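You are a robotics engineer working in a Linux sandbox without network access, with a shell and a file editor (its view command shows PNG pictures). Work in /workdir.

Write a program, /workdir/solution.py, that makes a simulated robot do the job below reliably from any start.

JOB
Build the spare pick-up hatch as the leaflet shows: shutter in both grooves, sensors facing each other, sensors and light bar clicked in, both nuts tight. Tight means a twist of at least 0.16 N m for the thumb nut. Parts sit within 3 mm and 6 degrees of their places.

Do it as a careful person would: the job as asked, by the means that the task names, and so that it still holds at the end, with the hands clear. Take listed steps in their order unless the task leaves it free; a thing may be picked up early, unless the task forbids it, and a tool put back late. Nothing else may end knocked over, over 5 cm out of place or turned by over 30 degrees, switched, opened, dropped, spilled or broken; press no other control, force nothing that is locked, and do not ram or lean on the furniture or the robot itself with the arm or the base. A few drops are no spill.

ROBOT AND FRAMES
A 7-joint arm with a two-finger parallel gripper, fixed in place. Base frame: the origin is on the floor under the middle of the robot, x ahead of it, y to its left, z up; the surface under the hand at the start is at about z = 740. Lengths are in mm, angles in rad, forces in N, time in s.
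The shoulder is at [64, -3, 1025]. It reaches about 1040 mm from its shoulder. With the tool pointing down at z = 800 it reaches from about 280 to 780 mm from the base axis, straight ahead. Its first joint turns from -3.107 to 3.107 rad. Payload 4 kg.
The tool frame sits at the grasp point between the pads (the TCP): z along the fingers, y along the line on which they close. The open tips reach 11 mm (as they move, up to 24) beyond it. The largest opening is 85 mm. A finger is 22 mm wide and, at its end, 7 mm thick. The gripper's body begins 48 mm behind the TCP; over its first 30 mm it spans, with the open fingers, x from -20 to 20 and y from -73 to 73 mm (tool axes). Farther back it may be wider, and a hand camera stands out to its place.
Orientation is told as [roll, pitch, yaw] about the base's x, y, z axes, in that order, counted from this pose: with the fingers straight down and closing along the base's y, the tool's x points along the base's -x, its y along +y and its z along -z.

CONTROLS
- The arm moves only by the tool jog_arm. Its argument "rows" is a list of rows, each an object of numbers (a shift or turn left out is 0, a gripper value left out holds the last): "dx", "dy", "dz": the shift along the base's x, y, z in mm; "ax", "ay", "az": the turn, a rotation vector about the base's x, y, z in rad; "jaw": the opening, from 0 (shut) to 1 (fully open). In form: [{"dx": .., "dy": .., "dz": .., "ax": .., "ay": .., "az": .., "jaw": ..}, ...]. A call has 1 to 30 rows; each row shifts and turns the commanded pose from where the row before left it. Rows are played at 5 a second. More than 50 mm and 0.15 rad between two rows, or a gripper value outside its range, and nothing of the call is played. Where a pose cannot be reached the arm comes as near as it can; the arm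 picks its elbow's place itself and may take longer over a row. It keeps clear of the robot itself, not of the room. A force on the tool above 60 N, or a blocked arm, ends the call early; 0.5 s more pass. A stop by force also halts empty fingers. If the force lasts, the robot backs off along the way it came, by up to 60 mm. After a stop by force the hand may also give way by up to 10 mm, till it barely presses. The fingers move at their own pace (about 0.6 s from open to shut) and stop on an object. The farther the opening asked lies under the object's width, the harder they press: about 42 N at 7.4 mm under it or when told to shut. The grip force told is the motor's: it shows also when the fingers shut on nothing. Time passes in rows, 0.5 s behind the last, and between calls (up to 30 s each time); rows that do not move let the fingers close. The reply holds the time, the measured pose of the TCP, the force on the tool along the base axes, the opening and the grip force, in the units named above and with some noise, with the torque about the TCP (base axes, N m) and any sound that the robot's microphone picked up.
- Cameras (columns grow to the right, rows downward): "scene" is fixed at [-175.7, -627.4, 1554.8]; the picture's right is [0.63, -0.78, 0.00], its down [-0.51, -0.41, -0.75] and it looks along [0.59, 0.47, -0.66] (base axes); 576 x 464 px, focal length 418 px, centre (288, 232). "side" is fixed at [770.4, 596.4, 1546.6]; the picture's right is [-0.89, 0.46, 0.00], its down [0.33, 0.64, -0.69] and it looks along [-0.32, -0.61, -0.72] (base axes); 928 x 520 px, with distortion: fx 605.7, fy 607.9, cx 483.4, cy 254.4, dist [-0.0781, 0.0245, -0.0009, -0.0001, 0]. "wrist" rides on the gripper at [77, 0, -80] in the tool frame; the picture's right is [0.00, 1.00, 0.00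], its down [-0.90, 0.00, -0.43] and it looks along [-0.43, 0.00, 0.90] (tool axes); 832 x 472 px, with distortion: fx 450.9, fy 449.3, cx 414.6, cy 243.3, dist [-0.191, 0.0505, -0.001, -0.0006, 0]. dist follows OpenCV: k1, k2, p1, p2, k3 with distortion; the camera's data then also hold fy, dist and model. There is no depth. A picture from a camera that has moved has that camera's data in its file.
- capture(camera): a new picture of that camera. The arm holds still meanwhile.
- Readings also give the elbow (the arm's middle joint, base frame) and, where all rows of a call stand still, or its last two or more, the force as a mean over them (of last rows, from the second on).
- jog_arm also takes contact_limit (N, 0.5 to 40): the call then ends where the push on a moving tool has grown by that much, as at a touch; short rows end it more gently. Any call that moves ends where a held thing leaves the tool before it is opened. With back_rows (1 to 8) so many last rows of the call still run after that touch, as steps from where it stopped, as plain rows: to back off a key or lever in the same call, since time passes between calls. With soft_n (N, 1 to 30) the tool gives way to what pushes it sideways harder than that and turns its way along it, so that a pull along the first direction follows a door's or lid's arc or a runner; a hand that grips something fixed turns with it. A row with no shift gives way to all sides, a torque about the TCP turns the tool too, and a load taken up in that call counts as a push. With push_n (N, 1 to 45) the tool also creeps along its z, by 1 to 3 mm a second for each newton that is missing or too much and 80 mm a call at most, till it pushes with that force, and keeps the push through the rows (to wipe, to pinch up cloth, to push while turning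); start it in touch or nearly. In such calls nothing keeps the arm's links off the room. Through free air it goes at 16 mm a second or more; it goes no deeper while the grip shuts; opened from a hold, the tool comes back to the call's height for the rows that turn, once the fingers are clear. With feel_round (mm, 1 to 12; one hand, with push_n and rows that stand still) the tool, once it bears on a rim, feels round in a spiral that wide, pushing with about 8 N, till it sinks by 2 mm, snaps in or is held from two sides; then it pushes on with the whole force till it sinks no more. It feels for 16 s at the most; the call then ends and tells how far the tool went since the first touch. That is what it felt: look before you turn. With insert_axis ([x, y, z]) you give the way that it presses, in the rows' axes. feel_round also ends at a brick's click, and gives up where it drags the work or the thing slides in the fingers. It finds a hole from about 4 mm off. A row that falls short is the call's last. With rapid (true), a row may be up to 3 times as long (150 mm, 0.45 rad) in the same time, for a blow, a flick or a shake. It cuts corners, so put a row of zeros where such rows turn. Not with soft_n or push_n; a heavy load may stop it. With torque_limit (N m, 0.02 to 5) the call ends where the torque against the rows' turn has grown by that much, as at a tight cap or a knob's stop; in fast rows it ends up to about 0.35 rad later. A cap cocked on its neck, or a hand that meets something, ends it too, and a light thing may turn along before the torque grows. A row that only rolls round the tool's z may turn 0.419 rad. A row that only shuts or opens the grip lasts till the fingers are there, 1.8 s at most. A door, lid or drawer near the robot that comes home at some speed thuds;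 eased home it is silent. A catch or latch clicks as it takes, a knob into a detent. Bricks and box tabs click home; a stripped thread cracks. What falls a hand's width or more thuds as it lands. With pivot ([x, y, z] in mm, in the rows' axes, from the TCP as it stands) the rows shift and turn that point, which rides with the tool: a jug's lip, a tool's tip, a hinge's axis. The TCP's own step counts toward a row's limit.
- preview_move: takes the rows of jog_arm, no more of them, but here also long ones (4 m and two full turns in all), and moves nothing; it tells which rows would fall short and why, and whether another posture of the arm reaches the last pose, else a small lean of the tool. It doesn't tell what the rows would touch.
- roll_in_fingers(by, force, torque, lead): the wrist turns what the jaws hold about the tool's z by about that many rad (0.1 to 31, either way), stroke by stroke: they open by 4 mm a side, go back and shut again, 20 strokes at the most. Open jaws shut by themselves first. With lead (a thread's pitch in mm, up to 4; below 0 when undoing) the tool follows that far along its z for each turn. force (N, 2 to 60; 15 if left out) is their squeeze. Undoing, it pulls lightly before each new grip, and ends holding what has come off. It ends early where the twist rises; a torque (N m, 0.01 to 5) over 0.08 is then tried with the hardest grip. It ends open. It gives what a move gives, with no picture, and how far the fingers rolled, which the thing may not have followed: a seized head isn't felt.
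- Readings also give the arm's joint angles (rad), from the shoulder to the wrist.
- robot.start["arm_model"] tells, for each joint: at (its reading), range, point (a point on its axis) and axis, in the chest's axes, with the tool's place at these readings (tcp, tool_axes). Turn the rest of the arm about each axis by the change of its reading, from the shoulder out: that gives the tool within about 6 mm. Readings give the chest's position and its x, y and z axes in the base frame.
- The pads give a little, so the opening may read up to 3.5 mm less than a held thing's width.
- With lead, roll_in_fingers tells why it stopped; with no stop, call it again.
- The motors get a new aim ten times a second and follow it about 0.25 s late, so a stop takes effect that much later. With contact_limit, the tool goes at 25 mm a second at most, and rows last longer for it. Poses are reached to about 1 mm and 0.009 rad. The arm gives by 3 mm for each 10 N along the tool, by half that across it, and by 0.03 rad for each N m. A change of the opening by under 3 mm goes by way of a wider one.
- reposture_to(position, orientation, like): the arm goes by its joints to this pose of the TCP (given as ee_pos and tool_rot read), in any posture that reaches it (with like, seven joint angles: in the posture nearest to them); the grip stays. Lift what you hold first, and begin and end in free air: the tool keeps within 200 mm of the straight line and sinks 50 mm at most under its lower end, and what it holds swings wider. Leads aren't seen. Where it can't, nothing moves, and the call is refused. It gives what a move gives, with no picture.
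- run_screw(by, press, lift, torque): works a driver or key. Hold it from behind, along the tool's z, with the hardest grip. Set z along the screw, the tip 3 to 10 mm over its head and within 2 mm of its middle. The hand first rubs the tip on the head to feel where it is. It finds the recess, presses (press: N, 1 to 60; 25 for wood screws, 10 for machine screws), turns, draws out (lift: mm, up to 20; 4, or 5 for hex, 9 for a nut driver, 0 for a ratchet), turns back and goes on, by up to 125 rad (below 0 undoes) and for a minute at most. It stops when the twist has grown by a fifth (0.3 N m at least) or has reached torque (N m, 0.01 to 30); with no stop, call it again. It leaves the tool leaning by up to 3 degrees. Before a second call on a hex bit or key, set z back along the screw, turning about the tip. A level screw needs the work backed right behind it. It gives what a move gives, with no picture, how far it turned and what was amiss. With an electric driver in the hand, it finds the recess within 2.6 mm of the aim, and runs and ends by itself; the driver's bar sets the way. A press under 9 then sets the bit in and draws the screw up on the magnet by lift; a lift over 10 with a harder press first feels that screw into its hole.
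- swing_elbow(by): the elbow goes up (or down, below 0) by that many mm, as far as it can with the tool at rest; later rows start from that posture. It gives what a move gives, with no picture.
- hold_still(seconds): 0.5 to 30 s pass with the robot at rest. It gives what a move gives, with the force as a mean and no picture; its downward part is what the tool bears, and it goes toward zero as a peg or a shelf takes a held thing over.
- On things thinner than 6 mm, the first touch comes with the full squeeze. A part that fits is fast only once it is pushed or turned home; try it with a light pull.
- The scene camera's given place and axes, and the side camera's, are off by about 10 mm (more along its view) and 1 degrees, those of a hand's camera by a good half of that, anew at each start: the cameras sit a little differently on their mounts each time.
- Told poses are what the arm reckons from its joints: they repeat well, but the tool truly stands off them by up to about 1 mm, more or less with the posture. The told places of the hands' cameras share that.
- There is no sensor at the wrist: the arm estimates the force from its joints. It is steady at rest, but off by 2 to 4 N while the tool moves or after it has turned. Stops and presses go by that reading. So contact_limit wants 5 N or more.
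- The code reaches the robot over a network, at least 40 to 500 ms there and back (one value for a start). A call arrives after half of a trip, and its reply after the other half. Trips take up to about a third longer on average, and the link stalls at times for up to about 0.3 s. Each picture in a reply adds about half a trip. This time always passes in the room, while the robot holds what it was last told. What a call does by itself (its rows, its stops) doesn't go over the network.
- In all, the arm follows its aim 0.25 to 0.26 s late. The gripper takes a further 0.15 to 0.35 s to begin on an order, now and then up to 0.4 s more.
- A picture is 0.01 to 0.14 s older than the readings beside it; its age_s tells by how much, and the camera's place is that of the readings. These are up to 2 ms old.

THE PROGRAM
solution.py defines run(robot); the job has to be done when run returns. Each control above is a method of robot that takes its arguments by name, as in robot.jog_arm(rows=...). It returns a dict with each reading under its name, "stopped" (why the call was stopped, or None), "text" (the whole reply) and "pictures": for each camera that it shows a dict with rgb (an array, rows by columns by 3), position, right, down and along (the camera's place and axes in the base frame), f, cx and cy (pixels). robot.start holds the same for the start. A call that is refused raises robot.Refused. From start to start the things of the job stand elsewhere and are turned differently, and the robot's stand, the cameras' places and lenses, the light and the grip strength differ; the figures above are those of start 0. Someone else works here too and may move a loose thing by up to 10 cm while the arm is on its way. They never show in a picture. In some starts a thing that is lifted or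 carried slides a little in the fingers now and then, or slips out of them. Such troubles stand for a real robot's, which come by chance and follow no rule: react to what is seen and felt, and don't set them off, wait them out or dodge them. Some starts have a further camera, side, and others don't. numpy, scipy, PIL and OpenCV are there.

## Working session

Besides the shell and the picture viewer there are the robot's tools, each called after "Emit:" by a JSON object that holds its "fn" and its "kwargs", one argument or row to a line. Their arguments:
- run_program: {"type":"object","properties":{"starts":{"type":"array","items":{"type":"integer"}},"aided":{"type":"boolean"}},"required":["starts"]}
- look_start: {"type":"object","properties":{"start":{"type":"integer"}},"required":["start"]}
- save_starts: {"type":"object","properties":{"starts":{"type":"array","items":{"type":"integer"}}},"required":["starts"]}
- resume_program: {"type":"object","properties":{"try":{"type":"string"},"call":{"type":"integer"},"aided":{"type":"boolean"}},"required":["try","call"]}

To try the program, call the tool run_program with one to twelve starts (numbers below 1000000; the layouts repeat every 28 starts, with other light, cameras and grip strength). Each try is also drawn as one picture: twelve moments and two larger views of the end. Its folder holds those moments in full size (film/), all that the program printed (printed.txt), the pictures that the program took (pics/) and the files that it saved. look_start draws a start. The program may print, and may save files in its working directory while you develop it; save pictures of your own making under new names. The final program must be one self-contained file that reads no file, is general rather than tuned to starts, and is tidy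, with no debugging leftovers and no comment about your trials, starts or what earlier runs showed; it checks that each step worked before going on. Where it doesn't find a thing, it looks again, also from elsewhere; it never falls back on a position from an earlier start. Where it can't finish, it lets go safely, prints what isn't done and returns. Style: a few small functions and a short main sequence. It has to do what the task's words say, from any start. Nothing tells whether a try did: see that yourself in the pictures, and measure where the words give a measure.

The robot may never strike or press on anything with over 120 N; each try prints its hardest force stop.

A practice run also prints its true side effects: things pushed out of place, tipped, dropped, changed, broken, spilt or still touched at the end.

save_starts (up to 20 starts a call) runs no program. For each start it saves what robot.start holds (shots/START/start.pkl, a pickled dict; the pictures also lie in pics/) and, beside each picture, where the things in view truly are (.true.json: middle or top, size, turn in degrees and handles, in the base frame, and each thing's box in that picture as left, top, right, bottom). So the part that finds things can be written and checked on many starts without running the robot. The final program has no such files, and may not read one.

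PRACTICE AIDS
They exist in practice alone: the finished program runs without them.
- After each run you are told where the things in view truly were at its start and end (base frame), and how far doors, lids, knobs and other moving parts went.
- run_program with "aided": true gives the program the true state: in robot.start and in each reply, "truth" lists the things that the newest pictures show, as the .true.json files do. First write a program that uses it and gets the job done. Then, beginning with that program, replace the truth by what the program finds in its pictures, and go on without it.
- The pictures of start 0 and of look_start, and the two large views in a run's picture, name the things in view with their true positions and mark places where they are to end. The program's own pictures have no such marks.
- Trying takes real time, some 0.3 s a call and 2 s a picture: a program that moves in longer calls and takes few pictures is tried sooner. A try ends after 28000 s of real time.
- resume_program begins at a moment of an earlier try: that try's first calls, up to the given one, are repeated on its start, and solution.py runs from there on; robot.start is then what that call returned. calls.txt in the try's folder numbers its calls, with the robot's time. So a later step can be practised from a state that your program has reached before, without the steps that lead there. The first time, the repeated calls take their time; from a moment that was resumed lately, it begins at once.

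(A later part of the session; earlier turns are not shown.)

```bash
cd /workdir && ls && wc -l src/*.py && cat src/a_geometry.py src/b_parts.py
```

```text
base0.py
cal0.pkl
cal9.pkl
cat.sh
dev.py
ds.py
h1.py
h2.py
h3.py
last.sh
lg.sh
m0.py
m1.py
m2.py
m3.py
m4.py
m5.py
m6.py
m7.py
m8.py
m9.py
mk.sh
mont.py
o1.txt
o2.txt
ov.py
pics
pm.py
rec.py
runs
shots
sol.py
solution.py
src
src_v15
start0
t1.py
t10.py
t11.py
t12.py
t13.py
t14.py
t15.py
t16.py
t17.py
t2.py
t2b.py
t3.py
t4.py
t5.py
t6.py
t7.py
t8.py
t9.py
truth.py
tw.py
v
x1.py
x2.py
x3.py
x4.py
x5.py
x_log.py
z1.py
  225 src/a_geometry.py
  112 src/b_parts.py
  263 src/c_vision.py
  148 src/d_search.py
  157 src/e_arm.py
  187 src/f_plan.py
  174 src/g_bench.py
  114 src/h_find.py
  184 src/i_job.py
 1564 total
"""Builds the spare pick-up hatch in the leaflet's order.

Parts are found by matching edge models to pictures of the wrist camera, which is
first calibrated on the sill and the fingers. Lengths are in mm, angles in rad.
A pose is a 4 x 4 matrix; a part's origin lies in the middle of its foot.
"""
import re
from contextlib import suppress
from copy import copy
from functools import lru_cache
from itertools import islice, product

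import cv2
import numpy as np
from numpy.linalg import inv, norm
from scipy.spatial import ConvexHull, cKDTree
from scipy.spatial.transform import Rotation

PI = np.pi


class Failed(Exception):
    """A step could not be done."""


class Lost(Failed):
    """A thing is not where it was thought to be."""

    def __init__(self, message, thing):
        super().__init__(message)
        self.thing = thing


# ---------------------------------------------------------------- geometry

def pose(shift=(0, 0, 0), turn=(0, 0, 0)):
    matrix = np.eye(4)
    matrix[:3, :3] = Rotation.from_rotvec(turn).as_matrix()
    matrix[:3, 3] = shift
    return matrix


def flat(x=0, y=0, z=0, yaw=0):
    return pose((x, y, z), (0, 0, yaw))


def raised(matrix, height):
    return flat(z=height) @ matrix


def turned(matrix, turn):
    """The pose turned about its own origin by a rotation vector in base axes."""
    result = pose(turn=turn) @ matrix
    result[:3, 3] = matrix[:3, 3]
    return result


def apply(matrix, points):
    return np.asarray(points, float) @ matrix[:3, :3].T + matrix[:3, 3]


def carried(matrix, edges):
    """Edge samples (a point and its tangent in each row), moved by the pose."""
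    return np.c_[apply(matrix, edges[:, :3]), edges[:, 3:] @ matrix[:3, :3].T]


def step_between(a, b):
    """Shift and rotation vector, in base axes, that lead from pose a to pose b."""
    return np.r_[b[:3, 3] - a[:3, 3], Rotation.from_matrix(b[:3, :3] @ a[:3, :3].T).as_rotvec()]


def levelled(matrix, height):
    return flat(*matrix[:2, 3], height, np.arctan2(matrix[1, 0], matrix[0, 0]))


def wrap(angle):
    return (angle + PI) % (2 * PI) - PI


def box(x, y, z0, z1, at=(0, 0)):
    """Lowest and highest corner of a box with the half sizes x and y."""
    return [(at[0] - x, at[1] - y, z0), (at[0] + x, at[1] + y, z1)]


def walls(x, y, thick, z0, z1, at=(0, 0)):
    """Four boxes round an opening with the half sizes x and y."""
    half = thick / 2
    return [b for s in (-1, 1) for b in (
        box(x + thick, half, z0, z1, (at[0], at[1] + s * (y + half))),
        box(half, y, z0, z1, (at[0] + s * (x + half), at[1])))]


def line(a, b, step=1.5):
    a, b = np.array(a, float), np.array(b, float)
    count = max(1, round(norm(b - a) / step))
    share = (np.arange(count)[:, None] + 0.5) / count
    return np.c_[a + share * (b - a), np.tile((b - a) / norm(b - a), (count, 1))]


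def ring(x, y, z, radius):
    a = np.linspace(0, 2 * PI, int(12 + 4 * radius), endpoint=False)
    return np.c_[x + radius * np.cos(a), y + radius * np.sin(a), z + 0 * a, -np.sin(a), np.cos(a), 0 * a]


def box_edges(boxes, step):
    ends = list(product((0, 1), repeat=3))
    pairs = [(a, b) for a in ends for b in ends if a < b and np.abs(np.subtract(a, b)).sum() == 1]
    return np.vstack([line(c[a, (0, 1, 2)], c[b, (0, 1, 2)], step) for c in boxes for a, b in pairs])


def depth_outside(points, boxes):
    """Distance of each point from the nearest box, below zero inside of one."""
    gap = np.maximum(boxes[:, 0] - points[:, None], points[:, None] - boxes[:, 1])
    return (norm(np.maximum(gap, 0), axis=2) + np.minimum(gap.max(axis=2), 0)).min(axis=1)


def first_hit(starts, rays, boxes):
    """After how many of its lengths each ray enters one of the boxes."""
    a, b = ((boxes[:, i] - starts[..., None, :]) / (rays[:, None] + 1e-9) for i in (0, 1))
    enter, leave = np.minimum(a, b).max(axis=2), np.maximum(a, b).min(axis=2)
    return np.where((leave > enter) & (leave > 0), enter, np.inf).min(axis=1, initial=np.inf)


def hidden(points, eye, boxes):
    """Which points lie behind one of the boxes, seen from the eye."""
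    return first_hit(points, eye - points, boxes) < 1


def box_faces(low, high):
    """A frame on each face of the box, the foot's first: z points inward, x along the face's longer side."""
    faces = []
    for up in np.vstack([np.eye(3)[::-1], -np.eye(3)]):
        ahead = np.eye(3)[np.argmax((high - low) * (up == 0))]
        faces.append(np.eye(4))
        faces[-1][:3] = np.c_[ahead, np.cross(up, ahead), up, (low + high - up * (high - low)) / 2]
    return faces


class Shape:
    """A solid of boxes and upright posts (x, y, radius, z0, z1), with marks drawn on it.

    Rough boxes only bound the thing: their edges are not looked for in pictures.
    """

    def __init__(self, boxes=(), posts=(), marks=(), rough=(), bevel=0.3, step=2.0):
        self.posts = posts
        plain = np.array(boxes, float).reshape(-1, 2, 3)
        self.boxes = np.array([*plain, *rough, *(box(r, r, z0, z1, (x, y)) for x, y, r, z0, z1 in posts)], float)
        cores = [box(0.7 * r, 0.7 * r, z0, z1 - 1, (x, y)) for x, y, r, z0, z1 in posts]
        self.cover = np.array([*(plain + np.array([[1], [-1]]) * (bevel + 0.1)), *cores], float).reshape(-1, 2, 3)
        self.skin = box_edges(self.boxes, 4.0)[:, :3]
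        self.low, self.high = self.boxes[:, 0].min(axis=0), self.boxes[:, 1].max(axis=0)
        ridges, self.creases = self.corners(plain, bevel, step) if len(plain) else (np.zeros((0, 6)),) * 2
        self.edges, self.faces = np.vstack([ridges, *marks]), box_faces(self.low, self.high)

    @staticmethod
    def corners(boxes, bevel, step):
        """The convex edges, drawn in by their bevel, and the concave ones."""
        edges = box_edges(boxes, step)
        u, v = np.roll(edges[:, 3:], 1, axis=1), np.roll(edges[:, 3:], 2, axis=1)
        sides = np.array([a * u + b * v for a, b in product((-1, 1), repeat=2)])
        solid = np.array([depth_outside(edges[:, :3] + 0.02 * side, boxes) < 0 for side in sides])
        ridges = edges.copy()
        ridges[:, :3] += bevel * (sides * solid[..., None]).sum(axis=0)
        return ridges[solid.sum(axis=0) == 1], edges[solid.sum(axis=0) == 3]

    def size(self, frame):
        """Length, width and height along the axes of a frame that is square to the shape's own."""
        return (self.high - self.low)[np.abs(frame[:3, :3]).argmax(axis=0)]

    def joined(self, other, at):
        """This shape with another one built into it at a pose that is square to its axes."""
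        both, square = copy(self), np.c_[np.round(at[:3, :3]), at[:3, 3]]
        for name in ('boxes', 'cover'):
            setattr(both, name, np.vstack([getattr(self, name), np.sort(apply(square, getattr(other, name)), axis=1)]))
        both.edges = np.vstack([self.edges, carried(at, other.edges)])
        both.creases = np.vstack([self.creases, carried(at, other.creases)])
        both.skin = np.vstack([self.skin, apply(at, other.skin)])
        both.low, both.high = both.skin.min(axis=0), both.skin.max(axis=0)
        return both

    def outline(self, eye):
        """The edges together with the posts' flanks as the eye sees them."""
        edges = [self.edges]
        for x, y, radius, z0, z1 in self.posts:
            aside = np.array([eye[1] - y, x - eye[0]])
            for dx, dy in np.outer((radius, -radius), aside / norm(aside)):
                edges.append(line((x + dx, y + dy, z0 + 2), (x + dx, y + dy, z1 - 2), 2.0))
        return np.vstack(edges)


class Thing:
    """A shape at a pose; its home is where it was first seen. It is askew if it lies on other things."""

    def __init__(self, shape, at, kind=None, askew=False):
        self.shape, self.pose, self.home, self.kind, self.askew = shape, at, at, kind, askew

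    @property
    def footing(self):
        """The frame of the face on which it lies."""
        return max(self.shape.faces, key=lambda face: (self.pose @ face)[2, 2])

    @property
    def upright(self):
        return self.footing is self.shape.faces[0]

    @property
    def skin(self):
        return apply(self.pose, self.shape.skin)

    @property
    def lowest(self):
        return self.skin[:, 2].min()


def distance(a, b, enough=40.0):
    """Room between two things, up to `enough`; below zero where they overlap."""
    for one, other in ((a, b), (b, a)):
        points = apply(inv(other.pose) @ one.pose, one.shape.skin)
        points = points[((points > other.shape.low - enough) & (points < other.shape.high + enough)).all(axis=1)]
        if len(points):
            enough = min(enough, depth_outside(points, other.shape.boxes).min())
    return enough


# ---------------------------------------------------------------- parts and hand

def tip_reach(gap):
    """How far the fingertips reach beyond the TCP at this opening."""
    return np.sqrt(57.7 ** 2 - (gap / 2 - 5.1) ** 2) - 33.0


def finger_boxes(gap, margin=0.0):
    tip, half = tip_reach(gap), gap / 2
    boxes = [b for s in (-1, 1) for b in (
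        box(11, 3.75, tip - 38, tip, (0, s * (half + 3.75))),
        box(8, 7.5, tip - 38, tip - 7, (0, s * (half + 7.5))),
        box(15, 16, tip - 62, tip - 36, (0, s * (half + 16))))]
    return np.array(boxes) + np.array([[-margin], [margin]])


@lru_cache(maxsize=None)
def hand_shape(gap):
    """Fingers, their links, the gripper's body, the camera and the wrist, in the tool's frame."""
    links = [box(14, 14, -50, tip_reach(gap) - 52, (0, s * (gap / 4 + 33))) for s in (-1, 1)]
    body = [box(20, max(63, gap / 2 + 31), -95, -48), box(38, 42, -250, -95), box(50, 55, -360, -250),
            box(13, 16, -120, -84, (-42, 0)), box(19, 16, -118, -83, (79, 0)), box(13, 6, -128, -104, (49, 0)),
            box(25, 50, -168, -138, (55, 0))]
    return Shape(rough=[*finger_boxes(gap), *links, *body])


def hand_at(tool, gap):
    return Thing(hand_shape(round(gap)), tool)


def pad_edges():
    """Edges of the fully open pads, in the tool's frame."""
    return np.vstack([line((x0, s * y0, z0), (x1, s * y1, z1)) for s in (-1, 1) for x0, y0, z0, x1, y1, z1 in (
        (-11.08, 42.6, -17, -11.08, 42.6, 4), (-5, 42.6, 11, 5, 42.6, 11), (10, 44, 8.87, 10, 48.5, 8.87),
        (11, 44.03, -24, 11, 44.03, 4), (11, 49.1, -24, 11, 49.1, 4), (11, 44.6, -26.6, 11, 48.6, -26.6))])


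PLATE, BAY_Y, ROD_X, ROD_Y, ROD_TOP = 12.0, -18.0, 143.0, 65.0, 197.0
SIDES = (-1, 1)
PEGS = [(s * 92, BAY_Y + t * 35) for s in SIDES for t in SIDES]
SILL = Shape(
    [box(158, 85, 0, PLATE), *walls(61.1, 29, 3.35, PLATE, 15.8, (0, BAY_Y)),
     *(b for s in SIDES for b in walls(11.2, 9.2, 4.1, PLATE, 18.9, (s * 130, BAY_Y))),
     *(box(11.2, 1.8, PLATE, 20, (s * 140.8, ROD_Y + t * 15.1)) for s in SIDES for t in SIDES)],
    posts=[(x, y, 2.9, PLATE, 23) for x, y in PEGS] + [(s * ROD_X, ROD_Y, 2.9, PLATE, ROD_TOP) for s in SIDES],
    marks=[ring(x, y, 23, 1.75) for x, y in PEGS] + [ring(s * ROD_X, ROD_Y, ROD_TOP, 1.9) for s in SIDES], step=2.5)
GRID = Shape([box(60, 3, 0, 12, (0, s * 25)) for s in SIDES] + [box(2.7, 22, 8, 12, (11.46 * i, 0)) for i in range(-5, 6)])
RAIL = Shape([box(50, 8, 0, 15)], marks=[ring(s * 35, 0, 15, 3.7) for s in SIDES], step=1.5)
ARROW = [(7.8, 0, 32), (-6.3, 5, 32), (-6.3, -5, 32)]
SENSOR = Shape([box(11, 9, 0, 32)], marks=[line(ARROW[i], ARROW[i - 1], 1.0)[1:-1] for i in range(3)], step=1.0)
GUIDE = Shape([box(8.5, 12, 0, 160, (-4.5, 0))] + [box(4.5, 4.5, 0, 160, (8.5, s * 7.5)) for s in SIDES],
              marks=[ring(-3, 0, 160, 3.7)], step=1.5)
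PANE = Shape([box(135, 2, 0, 150), box(120, 5, 138, 152)])
HEAD = Shape([box(155, 13, 0, 18), *walls(91, 8, 3.5, 18, 23)], marks=[ring(s * ROD_X, 0, 18, 3.7) for s in SIDES])
NUT = Shape(posts=[(0, 0, 11.9, 0, 12)], marks=[ring(0, 0, 12, 11.2), ring(0, 0, 12, 3.7)])
LIGHT = Shape([box(90, 7, 0, 9), box(86.5, 6, 9, 17)])
PINS = [(s * 44.6, -27.7) for s in SIDES]
BOARD = Shape([box(125, 55, 0, 12)], step=3.0,
              rough=[box(3, 3, 12, 39, pin) for pin in PINS] + [box(18, 8, 12, 40, (s * 93, 33)) for s in SIDES])
SHEET = pose((0, -96.5, 0), (1.1, 0, 0))
LEAFLET = Shape(rough=[box(210, 96.5 - 5.6 * i, 22.1 * i, 22.1 * (i + 1), (0, 5.6 * i)) for i in range(12)],
                marks=[line(*apply(SHEET, [(u0, w0, 0), (u1, w1, 0)]), 3.0) for u0, w0, u1, w1 in (
                    (-210, 2.5, 210, 2.5), (-200, 100, 200, 100), (62, 13, 190, 13), (62, 84, 190, 84),
                    (-210, 2.5, -210, 200), (210, 2.5, 210, 200), (62, 13, 62, 84), (190, 13, 190, 84))])


class Kind:
    """A kind of thing: how it is told apart, where it is gripped, where it belongs and how it goes in.

    tint: a colour channel, and whether it stands out on the thing's top. sure: the share of its edges that must be seen.
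    foot: height of what it stands on at first. tips: height of the fingertips over its foot.
    offset: how far off its middle it is held, so that the camera sees an end of it.
    entry: its height over the seat where it first meets its counterpart. slack: the height at which it counts as in.
    feels: whether it may be felt into its place.
    seats: for each piece, the poses in the sill's frame that are equally right.
    """

    def __init__(self, name, shape, tips=0, entry=0, seats=(), **traits):
        self.name, self.shape, self.tips, self.entry, self.seats = name, shape, tips, entry, seats
        self.tint, self.sure, self.foot, self.offset, self.turns = None, 0.6, 0, 0, (0, PI)
        self.slack, self.feels, self.clicks = min(0.55 * entry, 5), True, False
        vars(self).update(traits)

    def sample(self):
        return Thing(self.shape, None, self)


def either_way(x, y, z, yaw=0):
    return [flat(x, y, z, yaw), flat(x, y, z, yaw + PI)]


FLOOR, EIGHTHS = 12.6, np.arange(8) * PI / 4
BASE = Kind('sill', SILL)
PAPER = Kind('leaflet', LEAFLET, sure=0.8)
HOLDER = Kind('parts board', BOARD)
PEG = Kind('peg', Shape([box(3, 3, 0, 11)]), 2.5, turns=(PI / 2, -PI / 2))
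GUIDES = Kind('door guide', GUIDE, 130, 185, [[flat(s * 140, ROD_Y, FLOOR, (s > 0) * PI)] for s in SIDES],
              foot=12, turns=EIGHTHS[::2])
SHUTTER = Kind('shutter', PANE, 132, 160, [either_way(0, ROD_Y, FLOOR)], foot=12, offset=55, slack=9, feels=False)
NUTS = Kind('thumb nut', NUT, 2.5, 7, [[flat(s * ROD_X, ROD_Y, FLOOR + 178, a) for a in EIGHTHS] for s in SIDES],
            turns=EIGHTHS, slack=10, feels=False)
PARTS = [
    Kind('bay grid', GRID, 5.5, 4, [either_way(0, BAY_Y, FLOOR)]),
    Kind('cup rail', RAIL, 4, 11, [either_way(s * 92, BAY_Y, FLOOR, PI / 2) for s in SIDES]),
    Kind('sender', SENSOR, 12, 7, [[flat(-130, BAY_Y, FLOOR)]], tint=(0, True), clicks=True),
    Kind('receiver', SENSOR, 12, 7, [[flat(130, BAY_Y, FLOOR, PI)]], tint=(0, False), clicks=True),
    GUIDES,
    SHUTTER,
    Kind('head bar', HEAD, 3, 25, [either_way(0, ROD_Y, FLOOR + 160)], offset=25),
    NUTS,
    Kind('light bar', LIGHT, 7, 5, [either_way(0, ROD_Y, FLOOR + 178)], offset=20, tint=(2, True), clicks=True)]
```

```bash
cd /workdir && cat src/f_plan.py
```

```text
# ---------------------------------------------------------------- planning

WIDEST, OVERHANG, GYRATION, STROKE = 73, 80, 120, 13


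class Site:
    """The ground that the things have been seen to cover. No wall stands within OVERHANG of it, or near the robot."""

    def __init__(self):
        self.spots, self.home = np.zeros((0, 2)), ring(*SHOULDER, 460)[::50, :2]
        self.area = self.air = ConvexHull(self.home).equations

    def extend(self, things):
        self.spots = np.vstack([self.spots] + [thing.skin[:, :2] for thing in things])
        self.area, self.air = (ConvexHull(spots).equations for spots in (self.spots, np.vstack([self.spots, self.home])))

    def covers(self, points):
        return (points[:, :2] @ self.area[:, :2].T + self.area[:, 2]).max(axis=1) <= 0

    def overhang(self, thing):
        return (thing.skin[:, :2] @ self.air[:, :2].T + self.air[:, 2]).max()


def room(tool, gap, things, enough=40.0):
    return min([enough] + [distance(hand_at(tool, gap), thing, enough) for thing in things])


def span_to_nuts(sill):
    return max(wrist_state(raised(sill @ seats[0] @ DOWN, 47))[0] for seats in NUTS.seats)


def dragged(at, peg, shift):
    """Where a plate comes to lie when it is drawn along the table by a peg; peg and shift are in its own frame."""
    lever = np.cross(UP, peg) / GYRATION
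    turn = lever @ shift / (1 + lever @ lever)
    return at @ flat(*(shift - turn * lever), turn / GYRATION)


class Grip:
    """A way to hold a part, as poses of the tool in the part's frame.

    It is laid out in a frame on the part's footing, along whose y the fingers close.
    The hand comes in at `approach`, which may be rolled, so that the part seems wider by `skew`.
    The pads then square the part to `tool`.
    """

    def __init__(self, shape, frame, tips, offset, pitch, roll, spare):
        _, self.width, height = shape.size(frame)
        self.opening, self.skew = min(85, self.width + spare), (height - tips) * abs(roll)
        bite = min(16, (height - tips) / 2)
        level = pose((offset, 0, 0), (0, pitch, 0)) @ OUTWARD @ flat(z=bite - tip_reach(self.width))
        tool, pinch = raised(level, tips - self.lowest(level)), flat(offset, 0, tips + bite)
        approach = pinch @ pose(turn=(roll, 0, 0)) @ inv(pinch) @ tool
        lift = max(0, 2 - self.lowest(approach))
        self.tool, self.approach, self.pinch = frame @ raised(tool, lift), frame @ raised(approach, lift), frame @ pinch

    def lowest(self, tool):
        return min(hand_at(tool, gap).lowest for gap in (self.width, self.opening))


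def building_grips(kind):
    """(cost, arguments of a Grip) for the grips with which a part can be built in."""
    pitches = np.radians([0] if kind is NUTS else range(-40, 41, 5))
    for turn, offset, pitch, spare in product(kind.turns, {kind.offset, -kind.offset}, pitches, (24, 12)):
        cost = 30 * abs(pitch) + abs(offset - kind.offset) / 10 + (24 - spare) / 4
        yield cost, (flat(yaw=turn), kind.tips, offset, pitch, 0, spare)


def carrying_grips(part, face):
    """The same for the grips with which it can be set down on a face: its footing or a neighbour of that."""
    for turn, spare in product(EIGHTHS[::2], (24, 12)):
        frame = part.footing @ flat(yaw=turn)
        length, width, height = part.shape.size(frame)
        tips, (along, across, same) = max(2.5, height - 30), np.round(face[:3, 2] @ frame[:3, :3])
        if width > WIDEST or across or same < 0:
            continue
        if same:
            shares = (0, -0.12, 0.12, -0.25, 0.25) if length > 40 else [0]
            for share, pitch, roll, shallow in product(shares, range(-40, 41, 10), range(-15, 16, 5), (0, 3)):
                cost = abs(share) * length / 10 + abs(pitch) / 2 + 2 * abs(roll) + 3 * shallow + (24 - spare) / 4
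                yield cost, (frame, tips + shallow, share * length, *np.radians((pitch, roll)), spare)
        for angle in () if same else np.radians((45, 35, 55)):
            corner = min(16, (height - tips) / 2) * np.sin(angle) + 11 * np.cos(angle)
            offset = max(2.5, length - 30) + corner - length / 2
            yield 30 * abs(angle - PI / 4) + (24 - spare) / 4, (frame, tips, along * offset, along * angle, 0, spare)


def cheapest_first(part, options):
    return ((cost, Grip(part.shape, *arguments)) for cost, arguments in sorted(options, key=lambda option: option[0]))


def next_faces(part):
    """The faces on which a part may be set down next on its way to standing upright, the best first."""
    foot, *sides, _ = part.shape.faces
    if part.upright or part.askew:
        return [part.footing]
    if any(carrying_grips(part, foot)):
        return [foot, part.footing]
    return [face for face in sides if face is not part.footing and any(carrying_grips(part, face))] + [part.footing]


class Planner:
    """Chooses grips and places for a part among the other things on the table."""

    def __init__(self, others, table, site):
        self.others, self.table, self.site = others, table, site

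    def room_at(self, tool, gap, rise=35):
        """Room round the hand at this pose and, less a growing margin, on its way up; none where it is out of reach."""
        hand, reached = hand_at(tool, gap), in_reach(tool) and in_reach(raised(tool, rise))
        if not reached or hand.lowest < self.table + 1 or self.site.overhang(hand) > OVERHANG:
            return 0
        least = 12
        for height, margin in ((0, 0), (15, 0), (40, 2), (80, 5), (130, 8), (190, 8)):
            if least > 0:
                least = room(leaned_into_reach(raised(tool, height)), gap, self.others, least + margin) - margin
        return least

    def can_put(self, grip, goal, rise):
        return self.room_at(goal @ grip.tool, grip.width + 11, rise) > 1.5

    def best(self, part, options, goals, rise=35):
        """The best grip with which the part can be taken and put at one of the goals, and that goal."""
        best = np.inf, None, None
        for cost, grip in cheapest_first(part, options):
            if cost > best[0]:
                break
            take = part.pose @ grip.approach
            at_take = self.room_at(take, grip.opening)
            for goal in goals if at_take > 1.5 else ():
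                total = cost + 24 / at_take - 2 + max(abs(wrist_state(tool)[2]) for tool in (take, goal @ grip.tool)) ** 2 / 4
                if total < best[0] and self.can_put(grip, goal, rise):
                    best = total, grip, goal
        return best[1:]

    def building(self, part, goals):
        ready = part.upright and not part.askew
        return self.best(part, building_grips(part.kind) if ready else (), goals, part.kind.entry + 12)

    def places(self, part, face):
        """Poses at which the part has room to lie on that face among the things, the handiest first."""
        points = np.mgrid[-200:900:30, -900:900:30].reshape(2, -1).T
        points = points[self.site.covers(points)]
        effort = norm(points - part.pose[:2, 3], axis=1) + 2 * np.abs(norm(points - SHOULDER[:2], axis=1) - 450)
        for (x, y), yaw in product(points[np.argsort(effort)], EIGHTHS):
            trial = Thing(part.shape, flat(x, y, self.table, yaw) @ inv(face))
            if self.site.covers(trial.skin).all() and all(distance(trial, other, 30) >= 30 for other in self.others):
                yield trial.pose

    def onward_grips(self, part, face, goals):
        """A few grips with which the part, once it lies on that face, can be built in or turned on."""
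        lying = Thing(part.shape, inv(face))
        if not lying.upright:
            return [grip for _, grip in cheapest_first(part, carrying_grips(lying, next_faces(lying)[0]))]
        grips = (grip for _, grip in cheapest_first(part, building_grips(part.kind)))
        return list(islice((grip for grip in grips if any(self.can_put(grip, goal, part.kind.entry + 12) for goal in goals)), 32))

    def carrying(self, part, goals):
        """A grip, and a place on the table that is a step nearer to building the part in."""
        for face in next_faces(part):
            onward = self.onward_grips(part, face, goals)
            places = (place for place in islice(self.places(part, face), 400)
                      if any(self.room_at(place @ grip.tool, grip.opening) > 3 for grip in onward))
            grip, place = self.best(part, carrying_grips(part, face), list(islice(places, 30)))
            if grip:
                return grip, place
        raise Failed('there is no way to take it')

    def drag(self, span, base, *riders):
        """The first stroke of the drag that gains the most reach: a peg's pose and shift in the base's frame, and a grip."""
        pegs, options = PEGS if base.kind is BASE else PINS, []
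        for peg, yaw, length in product(pegs, np.radians(range(0, 360, 15)), range(5, 61, 5)):
            at = flat(*peg, PLATE, yaw)
            end = dragged(base.pose, at[:3, 3], length * at[:3, 0])
            gone = np.abs(step_between(base.home, end))
            if norm(gone[:2]) < 43 and gone[5] < 0.42:
                options.append((4 * max(span(end), FARTHEST - 4) + norm(gone[:2]) + length / 10, at, length, end))
        for _, at, length, end in sorted(options, key=lambda option: option[0]):
            moved = [Thing(thing.shape, end @ inv(base.pose) @ thing.pose) for thing in (base, *riders)]
            if span(end) < span(base.pose) and all(distance(moved[0], other, 8) >= 8 for other in self.others):
                before, after = (Planner(self.others + list(things), self.table, self.site) for things in ((base, *riders), moved))
                grip = before.best(Thing(PEG.shape, base.pose @ at), building_grips(PEG), [base.pose @ at])[0]
                if grip and after.can_put(grip, base.pose @ at @ flat(length), 35):
                    return at, min(length, STROKE) * at[:3, 0], grip
        raise Failed(f'there is no way to draw the {base.kind.name} nearer')
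```

```bash
cd /workdir && cat src/i_job.py
```

```text
# ---------------------------------------------------------------- the job

NUDGES = 1.3 * np.array([(0, 0), (0, 0), (1, 0), (-1, 0), (0, 1), (0, -1)])
TIGHT = 0.22


def draw_near(bench, span, base, *riders):
    """Draws the sill or the parts board by its pegs, until the arm's span for the work on it is within reach."""
    for _ in range(8):
        if span(base.pose) <= FARTHEST:
            return
        peg, shift, grip = bench.planner(base, *riders).drag(span, base, *riders)
        bench.arm.open_to(grip.opening)
        bench.look_at(base, base.pose @ peg @ grip.tool)
        bench.reach_for(base, base.pose @ peg @ grip.tool)
        if not bench.spans(grip.width):
            raise Lost('the fingers missed the peg', base)
        bench.arm.pull(base.pose[:3, :3] @ shift)
        move = dragged(base.pose, peg[:3, 3], shift) @ inv(base.pose)
        for thing in (base, *riders):
            thing.pose = move @ thing.pose
        bench.release()
        if bench.refit(base, bench.arm.look()) < 0.45:
            raise Lost('it has not followed the fingers', base)
    raise Failed(f'the {base.kind.name} does not come near enough')


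def draw_shutter_near(bench, pane, goals):
    board = bench.loose(HOLDER)[0]
    grips = bench.planner(pane).onward_grips(pane, pane.footing, goals)
    tools = [inv(board.pose) @ raised(pane.pose @ grip.tool, 35) for grip in grips]
    draw_near(bench, lambda at: min((wrist_state(at @ tool)[0] for tool in tools), default=np.inf), board, pane)


def lay_elsewhere(bench, part, goals):
    """Lays the part where it is better to take, or turns it towards standing upright."""
    grip, place = bench.planner(part).carrying(part, goals)
    unsure = part.askew or not part.upright
    bench.take(part, grip)
    bench.set_down(place @ inv(bench.hold))
    part.pose, bench.likely = place, []
    if unsure:
        find_again(bench, part)


def pick(bench, part, seats):
    """Takes the part with a grip in which it can be built in; returns the seat that suits this grip."""
    for _ in range(2 if part.kind is SHUTTER else 7):
        goals = [bench.sill.pose @ seat for seat in seats]
        grip, goal = bench.planner(part).building(part, goals)
        if grip:
            bench.take(part, grip)
            return inv(bench.sill.pose) @ goal
        (draw_shutter_near if part.kind is SHUTTER else lay_elsewhere)(bench, part, goals)
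    raise Failed('no grip leads to its place')


def sinks_to(bench, seat, height, slack):
    """Lowers the held part, feeling round where it catches; tells whether it got down to that height."""
    if bench.lower(seat, height - 3) > height + slack and bench.held.kind.feels and not bench.arm.clicked():
        bench.arm.feel_round(3)
        bench.lower(seat, height - 3)
    return bench.height_over(seat) <= height + slack or bench.arm.clicked()


def insert(bench, seat):
    kind = bench.held.kind
    bench.travel(raised(bench.sill.pose @ seat, kind.entry + 9) @ inv(bench.hold))
    bench.arm.sounds.clear()
    bench.likely += [] if kind is NUTS else [bench.sill.pose @ seat]
    for _ in range(3):
        bench.line_up(flat(*NUDGES[bench.misses % len(NUDGES)]) @ seat, kind.entry + 5)
        if (kind.entry < 20 or sinks_to(bench, seat, kind.entry - 11, 1)) and sinks_to(bench, seat, 0, kind.slack):
            return
        bench.misses += 1
        bench.arm.move(raised(bench.arm.aim, max(5, kind.entry + 8 - bench.height_over(seat))), 8)
    raise Failed('it does not go into its place')


def press_home(bench, part, tool):
    """Presses on the part's top with the shut fingertips until it has clicked in."""
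    arm, top = bench.arm, tool.copy()
    top[:3, 3] = apply(part.pose, (0, 0, part.shape.high[2])) - tip_reach(0) * tool[:3, 2]
    arm.open_to(0)
    for force in (15, 25):
        arm.move(raised(top, 12))
        arm.feel_to(raised(top, -12), force)
        arm.move(raised(top, 12), 10)
        if arm.clicked():
            return bench.release()
    raise Lost('it has not clicked in', part)


def tighten(bench):
    """Turns the nut down until it is tight. One that jams on the way is taken off again."""
    arm, turned_by, tight = bench.arm, 0, False
    while not tight and turned_by < 60:
        angle, tight = arm.roll(31, TIGHT)
        turned_by += max(angle, 3)
    if tight and turned_by > 20:
        return
    for _ in range(3 if tight else 0):
        if not bench.spans(bench.grip.width):
            arm.roll(-31, 2 * TIGHT)
    raise Failed('it does not get tight')


def is_seated(bench, part, seats):
    misses = [step_between(bench.sill.pose @ seat, part.pose) for seat in seats]
    return any(norm(miss[:3]) < 2.8 and norm(miss[3:]) < 0.09 for miss in misses)


def build_in(bench, part, seats):
    """Takes the part, sets it into its seat, fastens it, and sees that it is there."""
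    seat = pick(bench, part, seats)
    insert(bench, seat)
    tool = bench.arm.pose
    if part.kind is NUTS:
        tighten(bench)
    bench.release()
    part.pose = bench.sill.pose @ seat
    if part.kind.clicks:
        press_home(bench, part, tool)
    view = bench.arm.look()
    bench.refit_sill(view)
    part.pose = bench.sill.pose @ seat
    support = bench.refit(part, view, (0.7, 0.7, 0.3, 0.003, 0.003, 0.01), (3, 3, 0, 0, 0, 0.02), 0.05)
    if not is_fastened(part.kind) and (support < 0.55 or not is_seated(bench, part, seats)):
        raise Lost('it does not sit in its place', part)


def is_fastened(kind):
    return kind.clicks or kind is NUTS


def add_part(bench, kind, seats):
    part = bench.loose(kind)[0] if bench.loose(kind) else find_again(bench, kind.sample())
    if is_fastened(kind) or not is_seated(bench, part, seats):
        build_in(bench, part, seats)
    bench.join(part)


def recover(bench, trouble):
    """Puts back what is still in the hand, and finds again what has been lost."""
    try:
        bench.check_grip()
        if bench.held:
            bench.set_down(bench.taken)
        else:
            bench.release()
    except Lost as slip:
        trouble = slip
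        bench.release()
    if isinstance(trouble, Lost):
        find_again(bench, trouble.thing)


def persist(bench, name, step, *arguments):
    """Does a step, and begins it again where something goes wrong."""
    for _ in range(6):
        try:
            return step(bench, *arguments)
        except Failed as trouble:
            print(f'{name}: {trouble}')
            recover(bench, trouble)
    raise Failed(f'the {name} could not be put in its place')


def run(robot):
    bench = Bench(robot)
    steps = [(kind, seats) for kind in PARTS for seats in kind.seats]
    try:
        survey(bench)
        persist(bench, 'sill', draw_near, span_to_nuts, bench.sill)
        while steps:
            persist(bench, steps[0][0].name, add_part, *steps[0])
            steps.pop(0)
        print('The hatch is built.')
    except (Failed, robot.Refused) as trouble:
        print(f'Stopped: {trouble}. Not built in: ' + ', '.join(kind.name for kind, _ in steps))
    with suppress(Failed, robot.Refused):
        recover(bench, None)
```

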